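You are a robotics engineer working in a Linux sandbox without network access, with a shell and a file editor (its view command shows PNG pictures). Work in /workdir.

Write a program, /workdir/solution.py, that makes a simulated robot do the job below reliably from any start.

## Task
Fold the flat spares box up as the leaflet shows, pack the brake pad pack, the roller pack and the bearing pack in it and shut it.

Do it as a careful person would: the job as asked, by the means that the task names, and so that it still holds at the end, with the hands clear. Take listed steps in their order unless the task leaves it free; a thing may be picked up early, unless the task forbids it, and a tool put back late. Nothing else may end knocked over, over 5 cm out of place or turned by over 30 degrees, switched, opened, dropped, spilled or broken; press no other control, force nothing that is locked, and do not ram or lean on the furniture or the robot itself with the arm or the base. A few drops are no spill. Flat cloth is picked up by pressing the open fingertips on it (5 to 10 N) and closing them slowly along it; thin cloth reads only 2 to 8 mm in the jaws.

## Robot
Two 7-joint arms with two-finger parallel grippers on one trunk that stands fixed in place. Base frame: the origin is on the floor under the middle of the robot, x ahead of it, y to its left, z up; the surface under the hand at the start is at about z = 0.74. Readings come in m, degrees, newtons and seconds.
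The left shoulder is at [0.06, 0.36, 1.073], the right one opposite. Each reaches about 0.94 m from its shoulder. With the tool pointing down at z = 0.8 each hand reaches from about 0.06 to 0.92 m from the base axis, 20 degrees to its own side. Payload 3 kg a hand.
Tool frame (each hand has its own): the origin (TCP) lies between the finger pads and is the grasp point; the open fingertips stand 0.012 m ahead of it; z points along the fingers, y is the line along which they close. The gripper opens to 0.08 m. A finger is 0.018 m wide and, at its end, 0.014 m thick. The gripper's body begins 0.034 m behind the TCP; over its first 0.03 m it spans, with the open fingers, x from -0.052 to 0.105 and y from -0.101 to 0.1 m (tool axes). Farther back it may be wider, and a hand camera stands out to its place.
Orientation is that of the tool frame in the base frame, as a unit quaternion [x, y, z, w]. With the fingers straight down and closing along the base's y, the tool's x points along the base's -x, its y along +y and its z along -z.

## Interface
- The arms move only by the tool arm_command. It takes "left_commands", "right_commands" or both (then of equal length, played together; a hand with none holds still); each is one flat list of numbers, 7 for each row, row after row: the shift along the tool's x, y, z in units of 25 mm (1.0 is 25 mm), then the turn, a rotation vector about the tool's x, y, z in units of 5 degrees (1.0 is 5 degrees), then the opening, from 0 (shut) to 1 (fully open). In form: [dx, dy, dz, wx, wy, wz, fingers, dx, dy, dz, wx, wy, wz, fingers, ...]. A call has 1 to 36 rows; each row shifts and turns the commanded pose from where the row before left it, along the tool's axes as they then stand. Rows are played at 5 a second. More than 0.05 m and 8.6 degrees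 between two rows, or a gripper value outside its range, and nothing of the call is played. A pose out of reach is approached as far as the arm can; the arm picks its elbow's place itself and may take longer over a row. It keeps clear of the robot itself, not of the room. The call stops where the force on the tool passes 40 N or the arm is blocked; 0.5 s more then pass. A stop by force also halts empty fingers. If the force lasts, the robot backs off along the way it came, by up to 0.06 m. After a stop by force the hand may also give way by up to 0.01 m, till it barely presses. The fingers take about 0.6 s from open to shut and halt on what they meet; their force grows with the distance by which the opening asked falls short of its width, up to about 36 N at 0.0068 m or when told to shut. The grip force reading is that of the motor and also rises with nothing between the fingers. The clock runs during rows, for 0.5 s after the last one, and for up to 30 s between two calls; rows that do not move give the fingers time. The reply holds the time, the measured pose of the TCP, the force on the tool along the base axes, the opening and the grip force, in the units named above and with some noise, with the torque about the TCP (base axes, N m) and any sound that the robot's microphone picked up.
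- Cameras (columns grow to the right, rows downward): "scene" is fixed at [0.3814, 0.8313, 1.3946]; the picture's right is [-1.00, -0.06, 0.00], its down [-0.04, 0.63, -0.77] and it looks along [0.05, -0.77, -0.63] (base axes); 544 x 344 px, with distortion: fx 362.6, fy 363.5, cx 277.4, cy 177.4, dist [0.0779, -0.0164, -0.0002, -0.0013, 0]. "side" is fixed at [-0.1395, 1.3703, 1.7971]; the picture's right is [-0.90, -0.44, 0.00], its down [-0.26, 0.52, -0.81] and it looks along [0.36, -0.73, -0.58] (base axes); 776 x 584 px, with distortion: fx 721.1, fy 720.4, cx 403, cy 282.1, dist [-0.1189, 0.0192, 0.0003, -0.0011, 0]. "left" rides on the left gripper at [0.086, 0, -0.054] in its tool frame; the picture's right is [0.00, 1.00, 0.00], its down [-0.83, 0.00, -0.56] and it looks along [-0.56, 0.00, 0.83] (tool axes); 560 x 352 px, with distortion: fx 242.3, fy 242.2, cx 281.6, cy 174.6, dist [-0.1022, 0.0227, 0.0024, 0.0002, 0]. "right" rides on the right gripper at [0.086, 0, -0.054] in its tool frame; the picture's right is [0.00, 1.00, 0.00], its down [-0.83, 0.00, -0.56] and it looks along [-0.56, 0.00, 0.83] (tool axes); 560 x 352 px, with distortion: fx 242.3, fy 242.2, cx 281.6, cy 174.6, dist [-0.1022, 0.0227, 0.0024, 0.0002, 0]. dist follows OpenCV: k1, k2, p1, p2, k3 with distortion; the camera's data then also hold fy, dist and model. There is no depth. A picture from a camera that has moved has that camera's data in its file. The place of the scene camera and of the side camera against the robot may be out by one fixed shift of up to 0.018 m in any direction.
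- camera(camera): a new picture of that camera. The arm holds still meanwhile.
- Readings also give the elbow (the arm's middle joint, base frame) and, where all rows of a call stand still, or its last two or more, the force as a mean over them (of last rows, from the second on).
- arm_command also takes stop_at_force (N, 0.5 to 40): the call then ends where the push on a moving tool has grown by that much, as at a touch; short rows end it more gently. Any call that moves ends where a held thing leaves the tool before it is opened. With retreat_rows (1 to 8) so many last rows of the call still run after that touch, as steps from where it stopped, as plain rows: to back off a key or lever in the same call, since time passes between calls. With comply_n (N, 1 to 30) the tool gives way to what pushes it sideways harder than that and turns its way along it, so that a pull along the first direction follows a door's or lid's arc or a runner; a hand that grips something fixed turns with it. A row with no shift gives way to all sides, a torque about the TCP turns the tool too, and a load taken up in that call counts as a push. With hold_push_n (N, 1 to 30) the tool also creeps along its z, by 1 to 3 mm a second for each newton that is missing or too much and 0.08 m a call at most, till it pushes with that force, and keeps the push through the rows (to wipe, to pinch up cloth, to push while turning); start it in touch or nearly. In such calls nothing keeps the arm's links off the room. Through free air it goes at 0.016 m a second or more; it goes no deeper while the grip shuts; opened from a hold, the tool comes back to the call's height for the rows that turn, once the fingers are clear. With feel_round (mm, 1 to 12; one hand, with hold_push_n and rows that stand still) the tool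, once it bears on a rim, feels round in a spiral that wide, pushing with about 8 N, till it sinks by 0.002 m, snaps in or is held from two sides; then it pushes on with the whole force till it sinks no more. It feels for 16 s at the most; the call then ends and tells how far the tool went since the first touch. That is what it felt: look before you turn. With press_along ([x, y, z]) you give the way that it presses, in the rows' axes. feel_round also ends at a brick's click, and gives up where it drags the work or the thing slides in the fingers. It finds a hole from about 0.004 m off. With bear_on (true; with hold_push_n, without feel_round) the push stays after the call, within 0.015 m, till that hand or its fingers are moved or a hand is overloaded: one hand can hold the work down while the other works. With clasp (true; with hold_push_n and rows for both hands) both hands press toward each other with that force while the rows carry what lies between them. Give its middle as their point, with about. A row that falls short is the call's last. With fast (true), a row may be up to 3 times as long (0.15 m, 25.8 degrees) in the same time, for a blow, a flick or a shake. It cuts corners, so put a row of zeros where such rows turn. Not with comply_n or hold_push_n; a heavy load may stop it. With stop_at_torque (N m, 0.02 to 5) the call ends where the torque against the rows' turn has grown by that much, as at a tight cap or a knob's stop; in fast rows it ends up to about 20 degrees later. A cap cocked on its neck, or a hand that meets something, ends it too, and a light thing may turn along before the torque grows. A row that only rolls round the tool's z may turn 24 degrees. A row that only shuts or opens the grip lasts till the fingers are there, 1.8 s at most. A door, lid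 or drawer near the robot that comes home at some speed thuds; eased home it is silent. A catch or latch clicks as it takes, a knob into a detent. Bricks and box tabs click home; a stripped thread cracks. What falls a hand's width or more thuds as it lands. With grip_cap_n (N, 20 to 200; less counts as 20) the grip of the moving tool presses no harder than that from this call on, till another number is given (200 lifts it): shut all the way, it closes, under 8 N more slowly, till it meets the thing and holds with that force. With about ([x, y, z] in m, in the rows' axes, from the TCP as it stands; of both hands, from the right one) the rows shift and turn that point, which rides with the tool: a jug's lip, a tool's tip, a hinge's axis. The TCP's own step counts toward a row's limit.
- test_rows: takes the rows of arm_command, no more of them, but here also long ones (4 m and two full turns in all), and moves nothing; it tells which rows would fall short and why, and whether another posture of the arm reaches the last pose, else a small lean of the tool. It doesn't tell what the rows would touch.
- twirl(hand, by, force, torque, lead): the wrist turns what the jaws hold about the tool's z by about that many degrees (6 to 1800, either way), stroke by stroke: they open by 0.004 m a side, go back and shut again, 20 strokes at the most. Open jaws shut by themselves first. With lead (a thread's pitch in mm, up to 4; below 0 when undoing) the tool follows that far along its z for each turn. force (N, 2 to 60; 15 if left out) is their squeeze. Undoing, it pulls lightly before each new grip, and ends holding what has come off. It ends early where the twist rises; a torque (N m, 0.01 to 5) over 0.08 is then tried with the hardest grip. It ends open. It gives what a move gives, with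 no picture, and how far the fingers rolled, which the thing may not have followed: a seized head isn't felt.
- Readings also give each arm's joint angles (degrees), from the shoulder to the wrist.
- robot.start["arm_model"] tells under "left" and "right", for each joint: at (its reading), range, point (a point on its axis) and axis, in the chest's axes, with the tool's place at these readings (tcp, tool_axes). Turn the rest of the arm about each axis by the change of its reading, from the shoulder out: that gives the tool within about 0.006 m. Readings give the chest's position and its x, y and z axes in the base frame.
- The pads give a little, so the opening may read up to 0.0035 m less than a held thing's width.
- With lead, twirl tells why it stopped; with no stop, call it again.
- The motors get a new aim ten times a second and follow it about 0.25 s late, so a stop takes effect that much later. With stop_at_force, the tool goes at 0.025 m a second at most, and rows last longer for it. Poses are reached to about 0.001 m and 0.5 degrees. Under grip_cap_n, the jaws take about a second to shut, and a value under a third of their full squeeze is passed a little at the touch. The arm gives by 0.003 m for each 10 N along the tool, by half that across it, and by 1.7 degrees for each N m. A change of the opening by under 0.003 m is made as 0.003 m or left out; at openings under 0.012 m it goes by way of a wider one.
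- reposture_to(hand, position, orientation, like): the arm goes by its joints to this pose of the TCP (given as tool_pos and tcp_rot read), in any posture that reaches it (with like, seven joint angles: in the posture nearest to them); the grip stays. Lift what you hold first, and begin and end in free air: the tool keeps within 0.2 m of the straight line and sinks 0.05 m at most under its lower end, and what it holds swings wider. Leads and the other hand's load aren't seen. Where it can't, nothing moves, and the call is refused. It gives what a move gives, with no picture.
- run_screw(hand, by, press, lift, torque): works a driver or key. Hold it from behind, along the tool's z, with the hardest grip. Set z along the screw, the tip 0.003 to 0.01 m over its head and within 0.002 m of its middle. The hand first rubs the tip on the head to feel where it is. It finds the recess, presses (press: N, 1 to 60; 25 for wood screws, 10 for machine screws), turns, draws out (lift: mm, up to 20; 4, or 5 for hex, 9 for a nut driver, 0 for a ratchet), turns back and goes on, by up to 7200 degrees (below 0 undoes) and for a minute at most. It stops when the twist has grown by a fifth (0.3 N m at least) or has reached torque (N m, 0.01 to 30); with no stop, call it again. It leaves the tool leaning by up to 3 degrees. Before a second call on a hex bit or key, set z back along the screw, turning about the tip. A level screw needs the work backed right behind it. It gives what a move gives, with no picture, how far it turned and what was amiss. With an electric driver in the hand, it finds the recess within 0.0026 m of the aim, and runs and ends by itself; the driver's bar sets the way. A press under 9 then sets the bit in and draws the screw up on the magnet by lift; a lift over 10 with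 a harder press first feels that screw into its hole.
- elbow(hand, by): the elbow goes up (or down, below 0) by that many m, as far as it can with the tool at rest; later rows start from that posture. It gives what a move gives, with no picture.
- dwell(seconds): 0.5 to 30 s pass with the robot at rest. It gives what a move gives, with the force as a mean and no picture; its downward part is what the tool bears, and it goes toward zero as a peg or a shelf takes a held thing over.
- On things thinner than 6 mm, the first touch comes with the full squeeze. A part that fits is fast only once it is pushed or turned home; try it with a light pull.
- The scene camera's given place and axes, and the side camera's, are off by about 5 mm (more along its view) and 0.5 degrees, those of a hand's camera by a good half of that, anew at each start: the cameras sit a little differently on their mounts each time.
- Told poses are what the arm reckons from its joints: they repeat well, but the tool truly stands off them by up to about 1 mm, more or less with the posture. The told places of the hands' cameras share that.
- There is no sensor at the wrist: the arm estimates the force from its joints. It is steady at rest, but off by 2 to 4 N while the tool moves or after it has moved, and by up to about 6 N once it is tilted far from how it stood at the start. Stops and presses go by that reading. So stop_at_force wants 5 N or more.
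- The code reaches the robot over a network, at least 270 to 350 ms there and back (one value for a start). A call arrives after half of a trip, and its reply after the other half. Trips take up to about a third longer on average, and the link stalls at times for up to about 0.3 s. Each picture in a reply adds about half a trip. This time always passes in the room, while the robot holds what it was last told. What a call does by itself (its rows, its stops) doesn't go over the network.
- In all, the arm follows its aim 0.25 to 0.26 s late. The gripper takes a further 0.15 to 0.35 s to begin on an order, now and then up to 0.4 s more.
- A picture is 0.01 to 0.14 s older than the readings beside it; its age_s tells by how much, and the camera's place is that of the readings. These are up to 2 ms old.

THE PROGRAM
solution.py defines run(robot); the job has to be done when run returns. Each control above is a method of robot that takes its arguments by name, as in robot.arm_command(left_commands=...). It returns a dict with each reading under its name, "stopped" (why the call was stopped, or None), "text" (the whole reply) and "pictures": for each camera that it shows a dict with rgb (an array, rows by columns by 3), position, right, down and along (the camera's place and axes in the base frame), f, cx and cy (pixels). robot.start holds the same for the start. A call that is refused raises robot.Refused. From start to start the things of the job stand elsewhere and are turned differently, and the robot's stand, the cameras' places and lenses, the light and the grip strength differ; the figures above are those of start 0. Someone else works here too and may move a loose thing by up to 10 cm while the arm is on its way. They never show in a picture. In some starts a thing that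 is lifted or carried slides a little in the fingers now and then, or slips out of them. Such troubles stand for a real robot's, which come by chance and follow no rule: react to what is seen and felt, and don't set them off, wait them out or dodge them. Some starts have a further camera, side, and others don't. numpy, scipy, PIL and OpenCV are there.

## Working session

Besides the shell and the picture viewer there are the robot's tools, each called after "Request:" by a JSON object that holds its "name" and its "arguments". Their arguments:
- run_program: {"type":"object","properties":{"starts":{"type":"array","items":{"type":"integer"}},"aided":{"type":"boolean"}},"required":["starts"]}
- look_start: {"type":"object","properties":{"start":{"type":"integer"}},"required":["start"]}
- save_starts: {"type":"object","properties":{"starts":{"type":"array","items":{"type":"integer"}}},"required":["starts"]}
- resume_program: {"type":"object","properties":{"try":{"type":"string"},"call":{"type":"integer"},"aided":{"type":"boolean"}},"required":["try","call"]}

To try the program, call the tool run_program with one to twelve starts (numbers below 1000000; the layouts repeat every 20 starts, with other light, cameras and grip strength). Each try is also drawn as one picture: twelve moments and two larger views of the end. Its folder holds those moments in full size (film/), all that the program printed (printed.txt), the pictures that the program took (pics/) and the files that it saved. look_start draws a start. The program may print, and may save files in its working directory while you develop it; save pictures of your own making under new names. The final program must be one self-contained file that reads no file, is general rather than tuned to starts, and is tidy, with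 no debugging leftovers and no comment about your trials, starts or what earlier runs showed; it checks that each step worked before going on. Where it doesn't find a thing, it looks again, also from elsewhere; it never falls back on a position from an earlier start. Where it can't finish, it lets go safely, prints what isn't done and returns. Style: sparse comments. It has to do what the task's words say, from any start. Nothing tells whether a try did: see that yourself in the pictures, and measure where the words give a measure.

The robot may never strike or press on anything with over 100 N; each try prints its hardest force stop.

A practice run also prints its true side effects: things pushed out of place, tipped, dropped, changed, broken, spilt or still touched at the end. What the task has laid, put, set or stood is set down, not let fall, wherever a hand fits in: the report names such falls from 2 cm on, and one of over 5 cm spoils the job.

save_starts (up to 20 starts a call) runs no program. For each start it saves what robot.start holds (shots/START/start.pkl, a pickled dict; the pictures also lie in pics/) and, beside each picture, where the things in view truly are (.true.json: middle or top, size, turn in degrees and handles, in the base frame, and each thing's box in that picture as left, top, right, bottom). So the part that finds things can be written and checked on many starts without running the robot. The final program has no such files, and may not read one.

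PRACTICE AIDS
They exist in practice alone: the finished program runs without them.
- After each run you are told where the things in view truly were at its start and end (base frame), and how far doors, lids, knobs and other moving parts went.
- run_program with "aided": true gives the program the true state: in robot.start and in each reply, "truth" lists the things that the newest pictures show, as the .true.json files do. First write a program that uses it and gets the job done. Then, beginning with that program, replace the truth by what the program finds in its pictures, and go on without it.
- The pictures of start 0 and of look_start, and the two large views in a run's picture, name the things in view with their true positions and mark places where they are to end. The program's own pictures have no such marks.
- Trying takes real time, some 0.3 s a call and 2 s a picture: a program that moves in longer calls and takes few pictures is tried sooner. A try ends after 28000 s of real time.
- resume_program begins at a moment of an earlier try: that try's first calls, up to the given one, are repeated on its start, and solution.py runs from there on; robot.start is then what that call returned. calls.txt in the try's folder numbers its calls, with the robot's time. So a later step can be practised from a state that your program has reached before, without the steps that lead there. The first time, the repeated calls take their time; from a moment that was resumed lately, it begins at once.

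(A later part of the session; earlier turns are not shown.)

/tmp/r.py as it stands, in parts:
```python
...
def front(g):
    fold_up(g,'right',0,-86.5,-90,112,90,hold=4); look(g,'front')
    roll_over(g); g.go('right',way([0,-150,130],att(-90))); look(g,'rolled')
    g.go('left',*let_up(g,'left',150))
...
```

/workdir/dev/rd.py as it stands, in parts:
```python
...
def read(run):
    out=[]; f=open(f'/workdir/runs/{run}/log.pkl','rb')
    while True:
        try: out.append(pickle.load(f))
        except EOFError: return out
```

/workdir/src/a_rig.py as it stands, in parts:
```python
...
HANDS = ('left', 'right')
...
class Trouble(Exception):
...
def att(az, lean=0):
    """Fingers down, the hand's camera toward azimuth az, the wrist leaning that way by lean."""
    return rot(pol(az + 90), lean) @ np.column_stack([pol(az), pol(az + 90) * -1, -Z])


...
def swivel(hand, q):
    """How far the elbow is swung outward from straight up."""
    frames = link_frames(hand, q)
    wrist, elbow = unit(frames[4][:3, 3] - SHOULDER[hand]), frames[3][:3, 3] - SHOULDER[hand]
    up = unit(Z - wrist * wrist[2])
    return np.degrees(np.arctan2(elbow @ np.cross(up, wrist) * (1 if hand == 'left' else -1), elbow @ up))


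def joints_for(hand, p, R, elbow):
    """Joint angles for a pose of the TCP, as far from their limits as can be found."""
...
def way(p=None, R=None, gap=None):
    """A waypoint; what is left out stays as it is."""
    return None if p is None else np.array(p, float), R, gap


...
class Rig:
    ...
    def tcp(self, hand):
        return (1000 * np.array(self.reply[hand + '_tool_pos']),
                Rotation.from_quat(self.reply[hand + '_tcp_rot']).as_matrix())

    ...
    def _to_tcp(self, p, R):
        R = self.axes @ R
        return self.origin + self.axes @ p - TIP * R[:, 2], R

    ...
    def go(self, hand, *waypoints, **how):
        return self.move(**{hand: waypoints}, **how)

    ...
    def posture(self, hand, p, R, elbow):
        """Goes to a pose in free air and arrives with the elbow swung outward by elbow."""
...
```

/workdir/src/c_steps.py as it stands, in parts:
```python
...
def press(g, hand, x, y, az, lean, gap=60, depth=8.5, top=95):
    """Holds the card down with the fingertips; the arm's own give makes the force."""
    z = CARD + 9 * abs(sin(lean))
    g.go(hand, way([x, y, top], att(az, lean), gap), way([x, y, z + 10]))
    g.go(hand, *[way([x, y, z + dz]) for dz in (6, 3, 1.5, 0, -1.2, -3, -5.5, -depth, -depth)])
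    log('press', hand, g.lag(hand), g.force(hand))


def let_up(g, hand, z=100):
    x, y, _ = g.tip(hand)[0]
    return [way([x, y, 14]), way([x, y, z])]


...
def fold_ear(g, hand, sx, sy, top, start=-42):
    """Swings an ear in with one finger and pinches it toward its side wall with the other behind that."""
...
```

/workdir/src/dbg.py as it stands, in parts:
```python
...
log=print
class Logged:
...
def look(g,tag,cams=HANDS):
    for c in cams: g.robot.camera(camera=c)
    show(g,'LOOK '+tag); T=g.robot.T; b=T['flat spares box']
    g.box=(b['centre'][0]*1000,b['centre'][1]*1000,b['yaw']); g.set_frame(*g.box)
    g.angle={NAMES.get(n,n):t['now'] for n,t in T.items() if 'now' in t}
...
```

```bash
cd /workdir; ls; ls src dev; wc -l src/*; cat src/a_rig.py
```

```text
dev
pics
runs
shots
solution.py
src
start0
dev:
base0.py
base1.py
clr.py
fold1.py
fold2.py
fold3.py
fold4.py
fold5.py
log.py
model.py
mont.py
plan.py
rd.py
vis0.py

src:
a_rig.py
c_steps.py
dbg.py
  207 src/a_rig.py
  187 src/c_steps.py
   37 src/dbg.py
  431 total
"""Folds the flat spares box, packs the three packs in it and shuts it.

Lengths are in mm and angles in degrees. Poses are those of the fingertips in a work frame that lies on the table,
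mostly the box's own: origin in the middle of its base, y toward the lid, x toward the wall farther from the robot.
"""
import cv2
import numpy as np
from scipy.spatial.transform import Rotation

X, Y, Z = np.eye(3)
HANDS = ('left', 'right')
TABLE = 740.0
TIP = 12.0
CARD = 2.8


class Trouble(Exception):
    pass


def sin(a):
    return np.sin(np.radians(a))


def cos(a):
    return np.cos(np.radians(a))


def unit(v):
    return np.asarray(v, float) / np.linalg.norm(v)


def wrap(a, period=360):
    return (a + period / 2) % period - period / 2


def rot(axis, angle):
    return Rotation.from_rotvec(unit(axis) * np.radians(angle)).as_matrix()


def rotvec(R):
    return np.degrees(Rotation.from_matrix(R).as_rotvec())


def pol(az):
    return np.array([cos(az), sin(az), 0.0])


def rigid(R=np.eye(3), p=(0, 0, 0)):
    T = np.eye(4)
    T[:3, :3], T[:3, 3] = R, p
    return T


def att(az, lean=0):
    """Fingers down, the hand's camera toward azimuth az, the wrist leaning that way by lean."""
    return rot(pol(az + 90), lean) @ np.column_stack([pol(az), pol(az + 90) * -1, -Z])


# ---------------------------------------------------------------- arms

SHOULDER = {'left': np.array([60, 360, 1073.0]), 'right': np.array([60, -360, 1073.0])}
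LINKS = [(0, 0, 0), (0, 0, -90), (0, 316, 90), (82.5, 0, 90), (-82.5, 384, -90), (0, 0, 90), (88, 0, 90)]
JOINT_SIGN, JOINT_ZERO = np.array([1, 1, 1, -1, 1, -1, 1]), np.array([0, 0, 0, 0, 0, 180, 45])
JOINT_LO, JOINT_HI = np.array([-164, -99, -164, 6, -164, -33, -209]), np.array([164, 99, 164, 174, 164, 179, 119])


def link_frames(hand, q):
    T, frames = rigid(p=SHOULDER['right']), []
    for (a, d, twist), angle in zip(LINKS, JOINT_SIGN * np.asarray(q) + JOINT_ZERO):
        ct, st, c, s = cos(twist), sin(twist), cos(angle), sin(angle)
        T = T @ np.array([[c, -s, 0, a], [s * ct, c * ct, -st, -d * st], [s * st, c * st, ct, d * ct], [0, 0, 0, 1]])
        frames.append(T)
    frames.append(T @ rigid(rot(Z, 135), 207 * Z))
    mirror = np.diag([1, -1 if hand == 'left' else 1, 1, 1])
    return [mirror @ f @ mirror for f in frames]


def swivel(hand, q):
    """How far the elbow is swung outward from straight up."""
    frames = link_frames(hand, q)
    wrist, elbow = unit(frames[4][:3, 3] - SHOULDER[hand]), frames[3][:3, 3] - SHOULDER[hand]
    up = unit(Z - wrist * wrist[2])
    return np.degrees(np.arctan2(elbow @ np.cross(up, wrist) * (1 if hand == 'left' else -1), elbow @ up))


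def joints_for(hand, p, R, elbow):
    """Joint angles for a pose of the TCP, as far from their limits as can be found."""
    def miss(q):
        T = link_frames(hand, q)[-1]
        return np.r_[(p - T[:3, 3]) / 5, rotvec(R @ T[:3, :3].T), 0.3 * wrap(elbow - swivel(hand, q))]

    found = []
    for roll in (-45, -140, 50):
        q = np.array([0, 50, 50, 125, -60, 45, roll], float)
        for _ in range(30):
            e = miss(q)
            if np.abs(e).max() < 0.05:
                break
            J = np.column_stack([(e - miss(q + 0.01 * d)) / 0.01 for d in np.eye(7)])
            dq = np.linalg.solve(J.T @ J + 1e-4 * np.eye(7), J.T @ e)
            q = np.clip(q + dq * min(1, 20 / np.abs(dq).max()), JOINT_LO, JOINT_HI)
        found.append((min((q - JOINT_LO).min(), (JOINT_HI - q).min()) - 20 * np.abs(e).max(), tuple(q)))
    return list(max(found)[1])


def way(p=None, R=None, gap=None):
    """A waypoint; what is left out stays as it is."""
    return None if p is None else np.array(p, float), R, gap


STILL = way()


class Rig:
    def __init__(self, robot):
        self.robot, self.reply, self.heard = robot, robot.start, ''
        self.origin, self.axes = TABLE * Z, np.eye(3)
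        self.target = {h: self.tcp(h) for h in HANDS}
        self.opening = {h: self.gap(h) for h in HANDS}

    def set_frame(self, x=0.0, y=0.0, yaw=0.0):
        self.origin, self.axes = np.array([x, y, TABLE]), rot(Z, yaw)

    def tcp(self, hand):
        return (1000 * np.array(self.reply[hand + '_tool_pos']),
                Rotation.from_quat(self.reply[hand + '_tcp_rot']).as_matrix())

    def _to_frame(self, p, R):
        return self.axes.T @ (p + TIP * R[:, 2] - self.origin), self.axes.T @ R

    def _to_tcp(self, p, R):
        R = self.axes @ R
        return self.origin + self.axes @ p - TIP * R[:, 2], R

    def tip(self, hand):
        return self._to_frame(*self.tcp(hand))

    def aim(self, hand):
        return self._to_frame(*self.target[hand])

    def lag(self, hand):
        return self.tip(hand)[0] - self.aim(hand)[0]

    def force(self, hand):
        return self.axes.T @ np.array(self.reply[hand + '_contact_force'])

    def gap(self, hand):
        return min(80.0, 1000 * self.reply[hand + '_finger_gap'])

    def _rows(self, hand, waypoints, step, turn):
        (p0, R0), gap, rows = self.aim(hand), self.opening[hand], []
        for p, R, g in waypoints:
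            p, R, gap = p0 if p is None else p, R0 if R is None else R, gap if g is None else g
            w = rotvec(R0.T @ R)
            n = int(np.ceil(max(1, np.linalg.norm(p - p0) / step, np.linalg.norm(w) / turn) - 1e-6))
            rows += [(p0 + (p - p0) * k / n, R0 @ Rotation.from_rotvec(np.radians(w) * k / n).as_matrix(), gap)
                     for k in range(1, n + 1)]
            p0, R0 = p, R
        return rows

    def move(self, step=35, turn=8, options=None, **paths):
        """Plays the waypoints of one hand or both. True if stop_at_force ended the move."""
        plan = {h: self._rows(h, path, step, turn) for h, path in paths.items()}
        done, total = 0, max(map(len, plan.values()))
        while done < total:
            commands = {}
            for hand, rows in plan.items():
                numbers = []
                for k in range(done, min(done + 36, total)):
                    p, R, self.opening[hand] = rows[min(k, len(rows) - 1)]
                    (p0, R0), (p, R) = self.target[hand], self._to_tcp(p, R)
                    numbers += [*R0.T @ (p - p0) / 25, *rotvec(R0.T @ R) / 5, self.opening[hand] / 80]
                    self.target[hand] = p, R
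                commands[hand + '_commands'] = [float(v) for v in numbers]
            self.reply = self.robot.arm_command(**commands, **(options or {}))
            self.heard += str(self.reply.get('heard', ''))
            why = self.reply['stopped']
            if not why:
                done += 36
                continue
            if 'held thing left' in why:
                plan.update({h: [(*self.aim(h), self.opening[h])] for h in HANDS if h not in plan})
            self.target = {h: self.tcp(h) for h in HANDS}
            if 'as was asked' in why:
                return True
            if 'held thing left' not in why:
                raise Trouble(why)
            done += max(1, int(why.split('row ')[1].split()[0].strip(':')) - 1)
        return False

    def go(self, hand, *waypoints, **how):
        return self.move(**{hand: waypoints}, **how)

    def wait(self, seconds):
        self.reply = self.robot.dwell(seconds=seconds)

    def posture(self, hand, p, R, elbow):
        """Goes to a pose in free air and arrives with the elbow swung outward by elbow."""
        p, R = self._to_tcp(np.array(p, float), R)
        self.reply = self.robot.reposture_to(
            hand=hand, position=[float(v) for v in p / 1000], like=[float(v) for v in joints_for(hand, p, R, elbow)],
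            orientation=[float(v) for v in Rotation.from_matrix(R).as_quat()])
        self.target[hand] = self.tcp(hand)
        if self.reply['stopped']:
            self.target = {h: self.tcp(h) for h in HANDS}
            raise Trouble(self.reply['stopped'])
```

```bash
cd /workdir; cat src/c_steps.py; cat src/dbg.py; cat /tmp/r.py
```

```text
# ---------------------------------------------------------------- hand work

def press(g, hand, x, y, az, lean, gap=60, depth=8.5, top=95):
    """Holds the card down with the fingertips; the arm's own give makes the force."""
    z = CARD + 9 * abs(sin(lean))
    g.go(hand, way([x, y, top], att(az, lean), gap), way([x, y, z + 10]))
    g.go(hand, *[way([x, y, z + dz]) for dz in (6, 3, 1.5, 0, -1.2, -3, -5.5, -depth, -depth)])
    log('press', hand, g.lag(hand), g.force(hand))


def let_up(g, hand, z=100):
    x, y, _ = g.tip(hand)[0]
    return [way([x, y, 14]), way([x, y, z])]


def toe(p, az, lean):
    """Shut fingers with their camera toward az and the lower edge of their other side at p."""
    R = att(az, lean)
    return way(p + 9 * R[:, 0], R, 0)


def lift_edge(g, hand, hinge, az, length, top=39):
    """Pushes against the cut edge of a flat panel and lifts it by friction, so that its crease leaves it ajar."""
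    out, lean = pol(az), -6

    def at(r, z):
        return toe(hinge + out * r + Z * z, az, lean)

    def felt():
        p, R = g.tip(hand)
        p = p - 9 * R[:, 0] - hinge
        return p @ out, p[2]

    g.go(hand, at(length - 14, 90), at(length - 14, 17), at(length - 14, 10), at(length - 14, 6))
    g.go(hand, at(length - 14, 0.5), STILL, step=1.4)
    level = felt()[1] - CARD
    g.go(hand, at(length - 14, 8), at(length + 9, 8), at(length + 9, level + 3), step=12)
    z = level + 1.1
    g.go(hand, at(length + 8, z + 0.5), at(length + 5, z + 0.5), step=1.5)
    z += np.clip(z + 0.5 - felt()[1], -1, 1)
    idle, r = g.force(hand) @ out, length - 2.5
    while True:
        g.go(hand, at(r, z), STILL, step=1.5)
        push, give = g.force(hand) @ out - idle, felt()[0] - r
        if give > 7 or (give > 3 and push > 8.5):
            break
        if r < length - 15:
            raise Trouble('the edge of the card is not where it was seen')
        r -= np.clip((10.5 - push) / 3, 1, 2.5)
    hinge = hinge + out * (felt()[0] - length)
    log('lift', hand, 'lev %.1f z %.1f edge %.1f give %.1f push %.1f' % (level, felt()[1], r + give - length, give, push))

    def arc(angle, r):
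        return at(r * cos(angle), level + 1 + r * sin(angle))

    g.go(hand, *[arc(a, length - give - min(4, a / 4)) for a in np.arange(3, top + 1, 3)])
    log('  top r %.1f' % (np.hypot(felt()[0], felt()[1] - level) - length), g.force(hand)); show(g, 'top')
    g.go(hand, *[arc(a, length + 7) for a in np.linspace(top, 5, 5)], step=12)
    return hinge + Z * level


def bend(g, hand, hinge, az, length, top, hold, swing=0):
    """Gets under a panel that stands ajar and pushes it over to top, from where it springs back part of the way."""
    out = pol(az)

    def at(angle, back=0):
        lean = np.interp(angle, [30, 100], [-8, 6])
        normal = out * sin(angle) - Z * cos(angle)
        edge = hinge + Z * CARD / 2 + length * (out * cos(angle) + Z * sin(angle)) + normal * CARD / 2
        along = min(angle, 92.5 - lean)
        p = (edge - 11 * (out * cos(along) + Z * sin(along)) - out * np.interp(angle, [9, 19, 50, 70], [0, 3, 2, 0])
             + normal * (back - np.interp(angle, [50, 70], [0, 1.6])))
        p[2] = max(p[2], hinge[2] + 2)
        return toe(p, az + swing * np.clip((angle - 20) / 40, 0, 1), lean)

    g.go(hand, *[at(a) for a in np.linspace(9, top, int(top / 5))], step=8)
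    log('bend', g.lag(hand), g.force(hand)); show(g, 'top')
    g.wait(hold)
    g.go(hand, *[at(a, 4) for a in np.linspace(top, 70, 6)], way(at(70, 8)[0] + 60 * Z), step=20)


def fold_up(g, hand, x, y, az, length, top, hold=8, swing=0):
    hinge = lift_edge(g, hand, np.array([x, y, 0.0]), az, length)
    show(g, 'ajar')
    bend(g, hand, hinge, az, length, top, hold, swing)


def fold_ear(g, hand, sx, sy, top, start=-42):
    """Swings an ear in with one finger and pinches it toward its side wall with the other behind that."""
    R, z = att(90 * sy), 38
    wall = 91.5 + 46.6 / np.tan(np.radians(g.angle['far side' if sx > 0 else 'near side']))

    def at(angle, gap=48, back=0):
        r = 42 if angle < 90 else np.interp(angle, [90, 120], [25, 45])
        inward = r * sin(angle) - (CARD / 2 + back) * cos(angle) - (17 if angle < 90 else 0)
        outward = r * cos(angle) + (CARD / 2 + back) * sin(angle)
        gap = np.interp(angle, [0, 60], [0, gap])
        return way([sx * (wall - inward + gap / 2), sy * (92.8 + outward), z], R, gap)

    first = at(start, back=9)
    pinch = at(top, CARD / 2 + 45 * sin(top) - CARD / 2 * cos(top))
    astride = way([sx * (wall - 17), pinch[0][1], z], R, 48)
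    g.go(hand, way(first[0] + 60 * Z, R, first[2]), first)
    g.go(hand, *[at(a) for a in np.linspace(start, 120, int((120 - start) / 10) + 1)[1:]], astride, pinch, STILL, STILL, step=9)
    g.wait(6)
    show(g, 'pinched')
    last = at(85, back=4)
    g.go(hand, astride, STILL, STILL, at(120), at(100, back=3), last, way(last[0] + 60 * Z), step=12)


def roll_over(g):
    """Stands the front wall up, rolls its top and the inner wall over the ears and presses the tabs into their slots."""
    R = att(-180)

    def at(y, z, gap):
        """The pad of the finger nearer the lid at y."""
        return way([0, y - gap / 2, z], R, gap)

    def stand(angle, back=0):
        return at(-103.7 - 112 * cos(angle) - 1.4 * sin(angle) - back, 112 * sin(angle) - 1.4 * cos(angle) - 8.6, 60)

    def ray(angle):
        return np.array([sin(angle), cos(angle)])

    def over(angle, gap=None):
        r = 43 if angle < 90 else np.interp(angle, [90, 150], [31, 38])
        y, z = [-86.5, 54.7] + 6.7 * ray(angle / 2) + r * ray(angle) + 1.4 * ray(angle - 90)
        return at(y - (13.5 if angle < 90 else 0), z, gap or y + 88.5)

    def down(angle):
        y, z = [-79.8, 54.5] + 45 * ray(angle) + 1.4 * ray(angle - 90)
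        return at(y, max(z, 11.5), y + 88.5)

    start = min(g.angle['front wall'] + 2, 70)
    first = stand(start, 12)
    g.go('right', way(first[0] + 40 * Z, R, 60), first)
    g.go('right', *[stand(a) for a in np.linspace(start, 88, 8)], *[over(a, 60) for a in (22, 35, 50, 65, 80, 90)], step=8)
    show(g, 'over')
    g.go('right', over(100, 60), over(112, 60), over(112), STILL, STILL, *[over(a) for a in range(117, 134, 4)], STILL, step=5)
    show(g, '133')
    g.go('right', down(122), STILL, STILL, *[down(a) for a in range(126, 155, 4)], STILL, step=5)
    show(g, '154'); log(g.lag('right'), g.force('right'))
    # The tabs scrape over the base for the last degrees, so the fingers rise while they shut.
    g.go('right', *[w for gap, z in ((22, 11.5), (19, 13), (16, 14.5), (13, 16), (10, 16), (0, 16))
                    for w in (way([0, -88.2 + max(gap + 3, 9.5) / 2, z], R, gap), STILL, STILL, STILL)], step=2)
    show(g, 'pinched'); log(g.lag('right'), g.force('right'), g.gap('right'), g.heard)
    g.go('right', way(gap=24), STILL, STILL, STILL, way([0, -83.2, 11]), step=2)
    g.go('right', way([0, -83.2, 2]), STILL, step=1.2)
    log(g.lag('right'), g.force('right'), g.heard)
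    g.go('right', way([0, -83.2, 16]), way([0, -83.2, 100]))


def on_front_wall(tilt=0, z=25):
    """The right hand astride the front wall, with the tray tilted about its back crease."""
    Q, hinge = rot(X, -tilt), np.array([0, 86.5, CARD / 2])
    return way(hinge + Q @ ([0, -83.2, z] - hinge), Q @ att(-180))


def take_tray(g):
    g.go('right', way([0, -83.2, 100], att(-180), 36), on_front_wall(), way(gap=0), STILL, STILL)
    log('tray grip', g.gap('right'), g.lag('right'))


def leave_tray(g):
    g.go('right', way(gap=30), STILL, STILL, way([0, -83.2, 110]))


def slide_tray(g, x, y, yaw):
    take_tray(g)
    p, R, _ = on_front_wall()
    g.go('right', way(p + Z))
    g.set_frame(x, y, yaw)
    g.go('right', way(p + Z, R), way(p), step=12, turn=3)
    leave_tray(g)


def slide_blank(g, x, y, yaw):
    """Both hands press on the flat blank, far apart, and take it along."""
    press(g, 'left', 0, 200, 90, 12, gap=80, depth=4.5, top=120)
    press(g, 'right', 0, -115, -90, 12, gap=80, depth=4.5, top=120)
    shift, angle = g.axes.T @ ([x, y, TABLE] - g.origin), rotvec(g.axes.T @ rot(Z, yaw))[2]
    shares = np.linspace(0, 1, int((np.linalg.norm(shift) + 3.5 * abs(angle)) / 8) + 2)
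    g.move(**{h: [way(k * shift + rot(Z, k * angle) @ g.aim(h)[0], rot(Z, k * angle) @ g.aim(h)[1]) for k in shares]
              for h in HANDS})
    g.move(**{h: let_up(g, h, 200) for h in HANDS})
np.set_printoptions(precision=1,suppress=True,linewidth=160)
import pickle
log=print
class Logged:
    def __init__(s,robot):
        s._r=robot; s.start=robot.start; s.Refused=robot.Refused; s._f=open('log.pkl','wb'); s.T={}; s._put('start',{},robot.start)
    def _put(s,n,kw,out):
        pickle.dump((n,kw,out),s._f); s._f.flush()
        s.T.update({t['name'].replace('flat spares box ',''):t for t in out.get('truth',[])})
    def __getattr__(s,n):
        def call(**kw):
            out=getattr(s._r,n)(**kw); s._put(n,kw,out); return out
        return call
NAMES={'right side':'far side','left side':'near side','right back ear':'far back ear','left back ear':'near back ear','right front ear':'far front ear','left front ear':'near front ear','right lid wing':'far wing','left lid wing':'near wing','lid flap':'flap'}
def show(g,tag):
    T=g.robot.T; b=T.get('flat spares box')
    if not b: return
    ab=lambda n:''.join(w[0] for w in n.split()) if n!='lid' else n
    print('##',tag,'t',g.reply['t'],g.axes.T@(np.array(b['centre'])*1000-g.origin),b['yaw'],b['tilt'],' '.join(f"{ab(n)}={t['now']:.0f}" for n,t in sorted(T.items()) if 'now' in t and abs(t['now'])>0.5))
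def look(g,tag,cams=HANDS):
    for c in cams: g.robot.camera(camera=c)
    show(g,'LOOK '+tag); T=g.robot.T; b=T['flat spares box']
    g.box=(b['centre'][0]*1000,b['centre'][1]*1000,b['yaw']); g.set_frame(*g.box)
    g.angle={NAMES.get(n,n):t['now'] for n,t in T.items() if 'now' in t}
PACKS={'brake pad pack':(80,50,21),'roller pack':(68,46,20),'bearing pack':(48,48,19)}
def pack_pose(g,n):
    t=g.robot.T[n]; return t['centre'][0]*1000,t['centre'][1]*1000,t['yaw']
def pick(g,n):
    g.set_frame(); old=None
    while old!=pack_pose(g,n):
        x,y,yaw=old=pack_pose(g,n); az=wrap(yaw+90,180)-90
        g.go('right',way([x,y,130],att(az),PACKS[n][1]+22)); g.robot.camera(camera='right')
        if old==pack_pose(g,n): g.go('right',way([x,y,60])); g.robot.camera(camera='right')
    g.go('right',way([x,y,30]),way([x,y,11]),step=25); g.go('right',way(gap=0),STILL,options=dict(grip_cap_n=25)); g.go('right',way([x,y,120])); log('picked',g.gap('right'),g.force('right'))
def put(g,n,x,y,az,floor=0):
    g.go('right',way([x,y,120],att(az)),way([x,y,floor+17])); g.go('right',way([x,y,floor+11]),STILL,step=1.5); log('put',g.lag('right'),g.force('right'))
    g.go('right',way(gap=PACKS[n][1]+7),STILL,STILL,way([x,y,150]))
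def sides(g):
    g.posture('left',[150,40,200],att(0),55); g.posture('right',[-60,-60,200],att(-170,10),38); look(g,'flat')
    press(g,'right',-45,-10,-170,17); fold_up(g,'left',91.5,15,0,53.5,153); look(g,'far side')
    g.go('right',*let_up(g,'right',40),way([-150,-15,95],att(180),0))
    press(g,'left',38,10,0,15); look(g,'held'); fold_up(g,'right',-91.5,-15,180,53.5,153,swing=15); look(g,'near side')
    g.move(left=let_up(g,'left',130),right=[way([-60,-150,130],att(-130))])
def ears(g):
    g.move(left=[way([0,150,130],att(90),48)],right=[way([0,-150,130],att(-90),76)]); look(g,'sides')
    press(g,'right',0,-178,-90,10,76,8)
    fold_ear(g,'left',1,1,157); look(g,'ear'); g.posture('left',[-100,140,110],att(90),50); fold_ear(g,'left',-1,1,157); look(g,'ear')
    g.go('right',*let_up(g,'right',110)); press(g,'left',0,165,90,10,76,8); look(g,'held')
    fold_ear(g,'right',1,-1,138); look(g,'ear'); fold_ear(g,'right',-1,-1,138); g.go('right',way([0,-150,130])); look(g,'ears')
def front(g):
    fold_up(g,'right',0,-86.5,-90,112,90,hold=4); look(g,'front')
    roll_over(g); g.go('right',way([0,-150,130],att(-90))); look(g,'rolled')
    g.go('left',*let_up(g,'left',150))
def run(robot):
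    g=Rig(Logged(robot)); look(g,'start',()); g.set_frame()
    g.move(left=[way([420,300,260],att(90))],right=[way([450,-200,260],att(-90))])
    pick(g,'roller pack'); put(g,'roller pack',660,-240,-180+10); g.go('right',way([450,-250,200],att(-90)))
    look(g,'cleared'); slide_blank(g,450,50,15); look(g,'slid')
    sides(g); ears(g); front(g)
```

```bash
cd /workdir; ls runs | tail -5; ls runs/049_start2 runs/049_start2/pics | head -80; sed -n 60,90p runs/049_start2/calls.txt | cut -c1-200; ls shots/2 shots/2/pics
```

```text
045_start2
046_start2
047_start2
048_start2
049_start2
runs/049_start2:
calls.txt
film
film.png
log.pkl
pics
printed.txt
solution.py

runs/049_start2/pics:
000_left.json
000_left.png
000_right.json
000_right.png
000_scene.json
000_scene.png
000_side.json
000_side.png
004_right.json
004_right.png
006_right.json
006_right.png
017_left.json
017_left.png
018_right.json
018_right.png
028_left.json
028_left.png
029_right.json
029_right.png
033_left.json
033_left.png
034_right.json
034_right.png
054_left.json
054_left.png
055_right.json
055_right.png
060_left.json
060_left.png
061_right.json
061_right.png
082_left.json
082_left.png
083_right.json
083_right.png
087_left.json
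087_left.png
088_right.json
088_right.png
097_left.json
097_left.png
098_right.json
098_right.png
60 139.4 s arm_command
61 139.7 s camera
62 140.2 s camera
63 142.1 s arm_command
64 145.4 s arm_command
65 145.7 s camera
66 146.2 s camera
67 148.1 s arm_command
68 150.8 s arm_command
69 153.2 s arm_command
70 159.0 s arm_command
71 165.8 s dwell
72 169.4 s arm_command
73 169.7 s camera
74 170.2 s camera
shots/2:
pics
start.pkl

shots/2/pics:
000_left.json
000_left.png
000_left.true.json
000_right.json
000_right.png
000_right.true.json
000_scene.json
000_scene.png
000_scene.true.json
000_side.json
000_side.png
000_side.true.json
```

View /workdir/start0/pics/000_side.png

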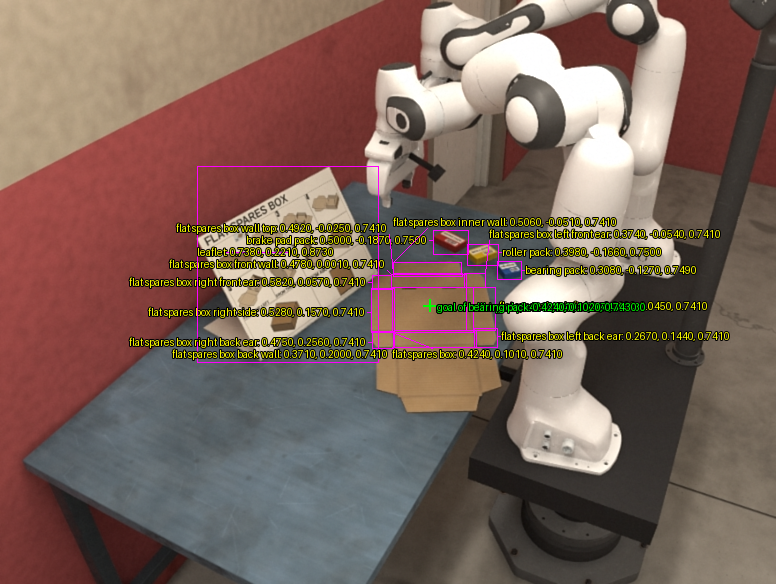

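```bash
cd /workdir; cat dev/rd.py; cat > /tmp/sw.py <<'E'
import sys; sys.path.insert(0,'/workdir/dev')
from rd import read
exec(open('/workdir/src/a_rig.py').read())
np.set_printoptions(precision=0,suppress=True,linewidth=200)
L=read(sys.argv[1])
for i,(n,kw,o) in enumerate(L):
    if 'left_joint angles' in o:
        print(i,n[:6],o['t'],*[f"{h[0]} sw {swivel(h,o[h+'_joint angles']):.0f} {np.array(o[h+'_joint angles'])} {1000*np.array(o[h+'_tool_pos'])}" for h in HANDS])
E
python3 /tmp/sw.py 049_start2 | tail -40
```

```text
import pickle,sys,numpy as np
def read(run):
    out=[]; f=open(f'/workdir/runs/{run}/log.pkl','rb')
    while True:
        try: out.append(pickle.load(f))
        except EOFError: return out
23 repost 46.4 l sw 54 [ -47.   54.   82.  115.  -58.   70. -108.] [591. 130. 952.] r sw 0 [ 31.   3.   2. 136.  18.  39. -86.] [479. -61. 952.]
24 repost 51.0 l sw 54 [ -47.   53.   82.  115.  -58.   69. -108.] [590. 129. 952.] r sw 36 [-48.  35.  94. 140. -58.  48.  64.] [404. -13. 952.]
27 arm_co 54.1 l sw 54 [ -47.   53.   82.  115.  -58.   69. -108.] [590. 130. 952.] r sw 36 [ -8.  48.  51. 129. -95.  37.  94.] [406.  38. 767.]
28 arm_co 56.7 l sw 54 [ -47.   53.   82.  115.  -58.   69. -108.] [590. 129. 952.] r sw 37 [ -7.  49.  50. 128. -96.  37.  95.] [406.  39. 757.]
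29 arm_co 59.4 l sw 52 [-32.  64.  59. 114. -82.  53. -94.] [585. 103. 759.] r sw 37 [ -7.  49.  50. 128. -96.  37.  95.] [406.  39. 757.]
30 arm_co 61.1 l sw 52 [-31.  64.  59. 114. -82.  52. -93.] [585. 103. 756.] r sw 37 [ -7.  49.  50. 128. -96.  37.  95.] [406.  39. 757.]
31 arm_co 62.8 l sw 52 [-30.  65.  58. 110. -80.  53. -97.] [607. 107. 756.] r sw 37 [ -7.  49.  50. 128. -96.  37.  95.] [406.  39. 757.]
32 arm_co 64.4 l sw 53 [-31.  65.  59. 111. -81.  53. -96.] [603. 107. 755.] r sw 37 [ -7.  49.  50. 128. -96.  37.  95.] [406.  39. 757.]
33 arm_co 66.6 l sw 52 [-31.  65.  59. 112. -82.  53. -95.] [599. 106. 755.] r sw 37 [ -7.  49.  50. 128. -96.  37.  95.] [406.  39. 757.]
34 arm_co 67.9 l sw 52 [-31.  65.  59. 112. -82.  53. -95.] [598. 106. 755.] r sw 37 [ -7.  49.  50. 128. -96.  37.  95.] [406.  39. 757.]
35 arm_co 71.3 l sw 51 [-33.  61.  62. 116. -79.  53. -94.] [587. 105. 786.] r sw 37 [ -7.  49.  50. 128. -96.  36.  95.] [404.  39. 757.]
36 arm_co 73.3 l sw 52 [-31.  65.  59. 110. -80.  53. -96.] [606. 107. 760.] r sw 37 [ -7.  49.  50. 128. -96.  36.  95.] [404.  39. 757.]
37 arm_co 80.6 l sw 55 [-35.  63.  64. 122. -71.  56. -95.] [511.  87. 776.] r sw 37 [ -7.  49.  50. 128. -96.  36.  95.] [403.  39. 757.]
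38 dwell 89.4 l sw 55 [-35.  63.  64. 122. -72.  55. -94.] [508.  86. 770.] r sw 37 [ -7.  49.  50. 128. -96.  36.  95.] [403.  39. 757.]
39 arm_co 92.0 l sw 54 [ -38.   58.   71.  117.  -67.   61. -101.] [570.  99. 851.] r sw 37 [ -7.  49.  50. 128. -96.  36.  95.] [403.  39. 757.]
42 arm_co 95.1 l sw 54 [ -38.   58.   71.  117.  -67.   61. -101.] [570.  99. 851.] r sw 37 [-23.  39.  74. 142. -60.  44.  86.] [305.  14. 847.]
43 arm_co 97.1 l sw 59 [ -36.   67.   65.  120.  -63.   60. -100.] [488.  79. 766.] r sw 37 [-23.  39.  74. 142. -60.  44.  86.] [305.  15. 847.]
44 arm_co 99.7 l sw 59 [ -35.   68.   64.  120.  -64.   59. -100.] [488.  80. 757.] r sw 37 [-23.  39.  74. 142. -60.  44.  86.] [304.  15. 848.]
47 arm_co 102.7 l sw 59 [ -35.   68.   64.  120.  -64.   59. -100.] [488.  79. 757.] r sw 41 [-11.  50.  57. 135. -67.  42.  85.] [315.  16. 759.]
48 arm_co 104.5 l sw 59 [ -35.   68.   64.  120.  -64.   59. -100.] [488.  79. 757.] r sw 41 [-11.  50.  56. 135. -67.  41.  86.] [315.  16. 756.]
49 arm_co 106.1 l sw 58 [ -35.   68.   64.  120.  -64.   59. -100.] [488.  79. 757.] r sw 40 [-10.  49.  56. 138. -68.  40.  88.] [292.  11. 756.]
50 arm_co 107.7 l sw 58 [ -35.   68.   64.  120.  -64.   59. -100.] [489.  79. 757.] r sw 41 [-10.  49.  56. 137. -68.  40.  88.] [297.  12. 754.]
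51 arm_co 110.0 l sw 58 [ -35.   68.   64.  120.  -64.   59. -100.] [489.  79. 757.] r sw 41 [-11.  50.  56. 136. -68.  41.  87.] [304.  14. 755.]
52 arm_co 111.4 l sw 58 [ -35.   68.   64.  120.  -64.   59. -100.] [489.  79. 757.] r sw 41 [-11.  50.  56. 136. -68.  41.  87.] [304.  13. 755.]
53 arm_co 112.8 l sw 58 [ -35.   68.   64.  120.  -64.   59. -100.] [489.  79. 757.] r sw 41 [-11.  50.  56. 136. -67.  41.  86.] [306.  14. 755.]
54 arm_co 114.0 l sw 58 [ -35.   68.   64.  120.  -64.   59. -100.] [490.  79. 757.] r sw 41 [-11.  50.  56. 136. -67.  41.  86.] [306.  14. 755.]
55 arm_co 115.2 l sw 58 [ -35.   68.   64.  119.  -64.   59. -100.] [490.  79. 757.] r sw 41 [-11.  50.  56. 136. -67.  41.  86.] [306.  14. 755.]
56 arm_co 118.7 l sw 58 [ -35.   68.   64.  119.  -65.   58. -100.] [493.  80. 757.] r sw 41 [-14.  48.  60. 136. -62.  43.  82.] [317.  16. 782.]
57 arm_co 120.7 l sw 58 [ -35.   68.   64.  119.  -64.   58. -100.] [493.  80. 757.] r sw 41 [-11.  49.  57. 137. -67.  40.  87.] [298.  12. 759.]
58 arm_co 127.9 l sw 58 [ -35.   68.   64.  119.  -65.   58. -100.] [494.  80. 757.] r sw 40 [-12.  50.  55. 128. -77.  40.  73.] [395.  31. 773.]
59 dwell 136.7 l sw 58 [ -35.   68.   64.  119.  -65.   58. -100.] [494.  80. 757.] r sw 40 [-11.  50.  55. 128. -77.  40.  73.] [398.  32. 768.]
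60 arm_co 139.4 l sw 58 [ -35.   68.   64.  119.  -64.   58. -100.] [494.  80. 757.] r sw 39 [-24.  41.  73. 139. -61.  46.  68.] [336.  17. 850.]
63 arm_co 142.1 l sw 58 [ -42.   60.   78.  122.  -53.   68. -102.] [494.  80. 881.] r sw 46 [-52.  46.  84. 141. -62.  54.  14.] [430. -98. 882.]
64 arm_co 145.4 l sw 32 [-78.  32.  92. 154. -53.  41. -17.] [422. 207. 881.] r sw 53 [-45.  55.  80. 130. -66.  62. -28.] [488. -85. 882.]
67 arm_co 148.1 l sw 32 [-78.  32.  92. 154. -53.  42. -17.] [422. 207. 881.] r sw 58 [-46.  66.  64. 130. -80.  47. -28.] [ 491. -115.  765.]
68 arm_co 150.8 l sw 32 [-78.  32.  92. 154. -53.  42. -17.] [422. 207. 881.] r sw 58 [-45.  66.  63. 130. -81.  46. -28.] [ 491. -116.  756.]
69 arm_co 153.2 l sw 38 [-41.  48.  55. 125. -63.  43. -20.] [568. 205. 790.] r sw 58 [-45.  66.  63. 130. -81.  46. -28.] [ 491. -116.  756.]
70 arm_co 159.0 l sw 38 [-34.  47.  56. 128. -64.  43. -10.] [522. 128. 790.] r sw 58 [-45.  66.  63. 130. -81.  46. -28.] [ 491. -116.  756.]
71 dwell 165.8 l sw 38 [-34.  47.  56. 128. -64.  43. -10.] [522. 128. 790.] r sw 58 [-45.  66.  63. 130. -81.  46. -28.] [ 491. -116.  756.]
72 arm_co 169.4 l sw 34 [-49.  38.  67. 134. -55.  44. -19.] [520. 180. 850.] r sw 58 [-45.  66.  63. 130. -81.  46. -28.] [ 491. -115.  756.]
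```

```bash
cd /workdir; python3 - <<'E'
import re
s=open('src/a_rig.py').read()
old=s[s.index("    def posture("):]
new='''    def posture(self, hand, p, R, elbow):
        """Goes to a pose in free air and, if there is a way, arrives with the elbow swung outward by elbow."""
        at, axes = self._to_tcp(np.array(p, float), R)
        try:
            self.reply = self.robot.reposture_to(
                hand=hand, position=[float(v) for v in at / 1000],
                orientation=[float(v) for v in Rotation.from_matrix(axes).as_quat()],
                like=[float(v) for v in joints_for(hand, at, axes, elbow)])
        except self.robot.Refused as e:
            log('posture refused', hand, p, elbow, e, np.array(joints_for(hand, at, axes, elbow)))
            self.go(hand, way(p, R))
            return False
        self.target[hand] = self.tcp(hand)
        if self.reply['stopped']:
            self.target = {h: self.tcp(h) for h in HANDS}
            raise Trouble(self.reply['stopped'])
        return True
'''
open('src/a_rig.py','w').write(s.replace(old,new))
E
cat >> src/dbg.py <<'E'
def sw(g): log('sw',*[f"{h} {swivel(h,g.reply[h+'_joint angles']):.0f} {np.array(g.reply[h+'_joint angles']).round()}" for h in HANDS])
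def sink(g,h,d=8): p,R=g.target[h]; g.target[h]=(p-d*Z,R)
E
cat > /tmp/r2.py <<'E'
def run(robot):
    g=Rig(Logged(robot)); sink(g,'right'); look(g,'start')
    for e in (50,42,35):
        if g.posture('left',[-100,140,110],att(90),e): break
        sw(g)
    sw(g)
    fold_ear(g,'left',-1,1,157); look(g,'ear'); sw(g)
    g.go('right',*let_up(g,'right',110)); press(g,'left',0,165,90,10,76,8); look(g,'held')
    fold_ear(g,'right',1,-1,138); look(g,'ear'); fold_ear(g,'right',-1,-1,138); g.go('right',way([0,-150,130])); look(g,'ears'); sw(g)
    front(g)
E
cat src/a_rig.py src/c_steps.py src/dbg.py /tmp/r.py /tmp/r2.py > solution.py
```

```text
(no output)
```

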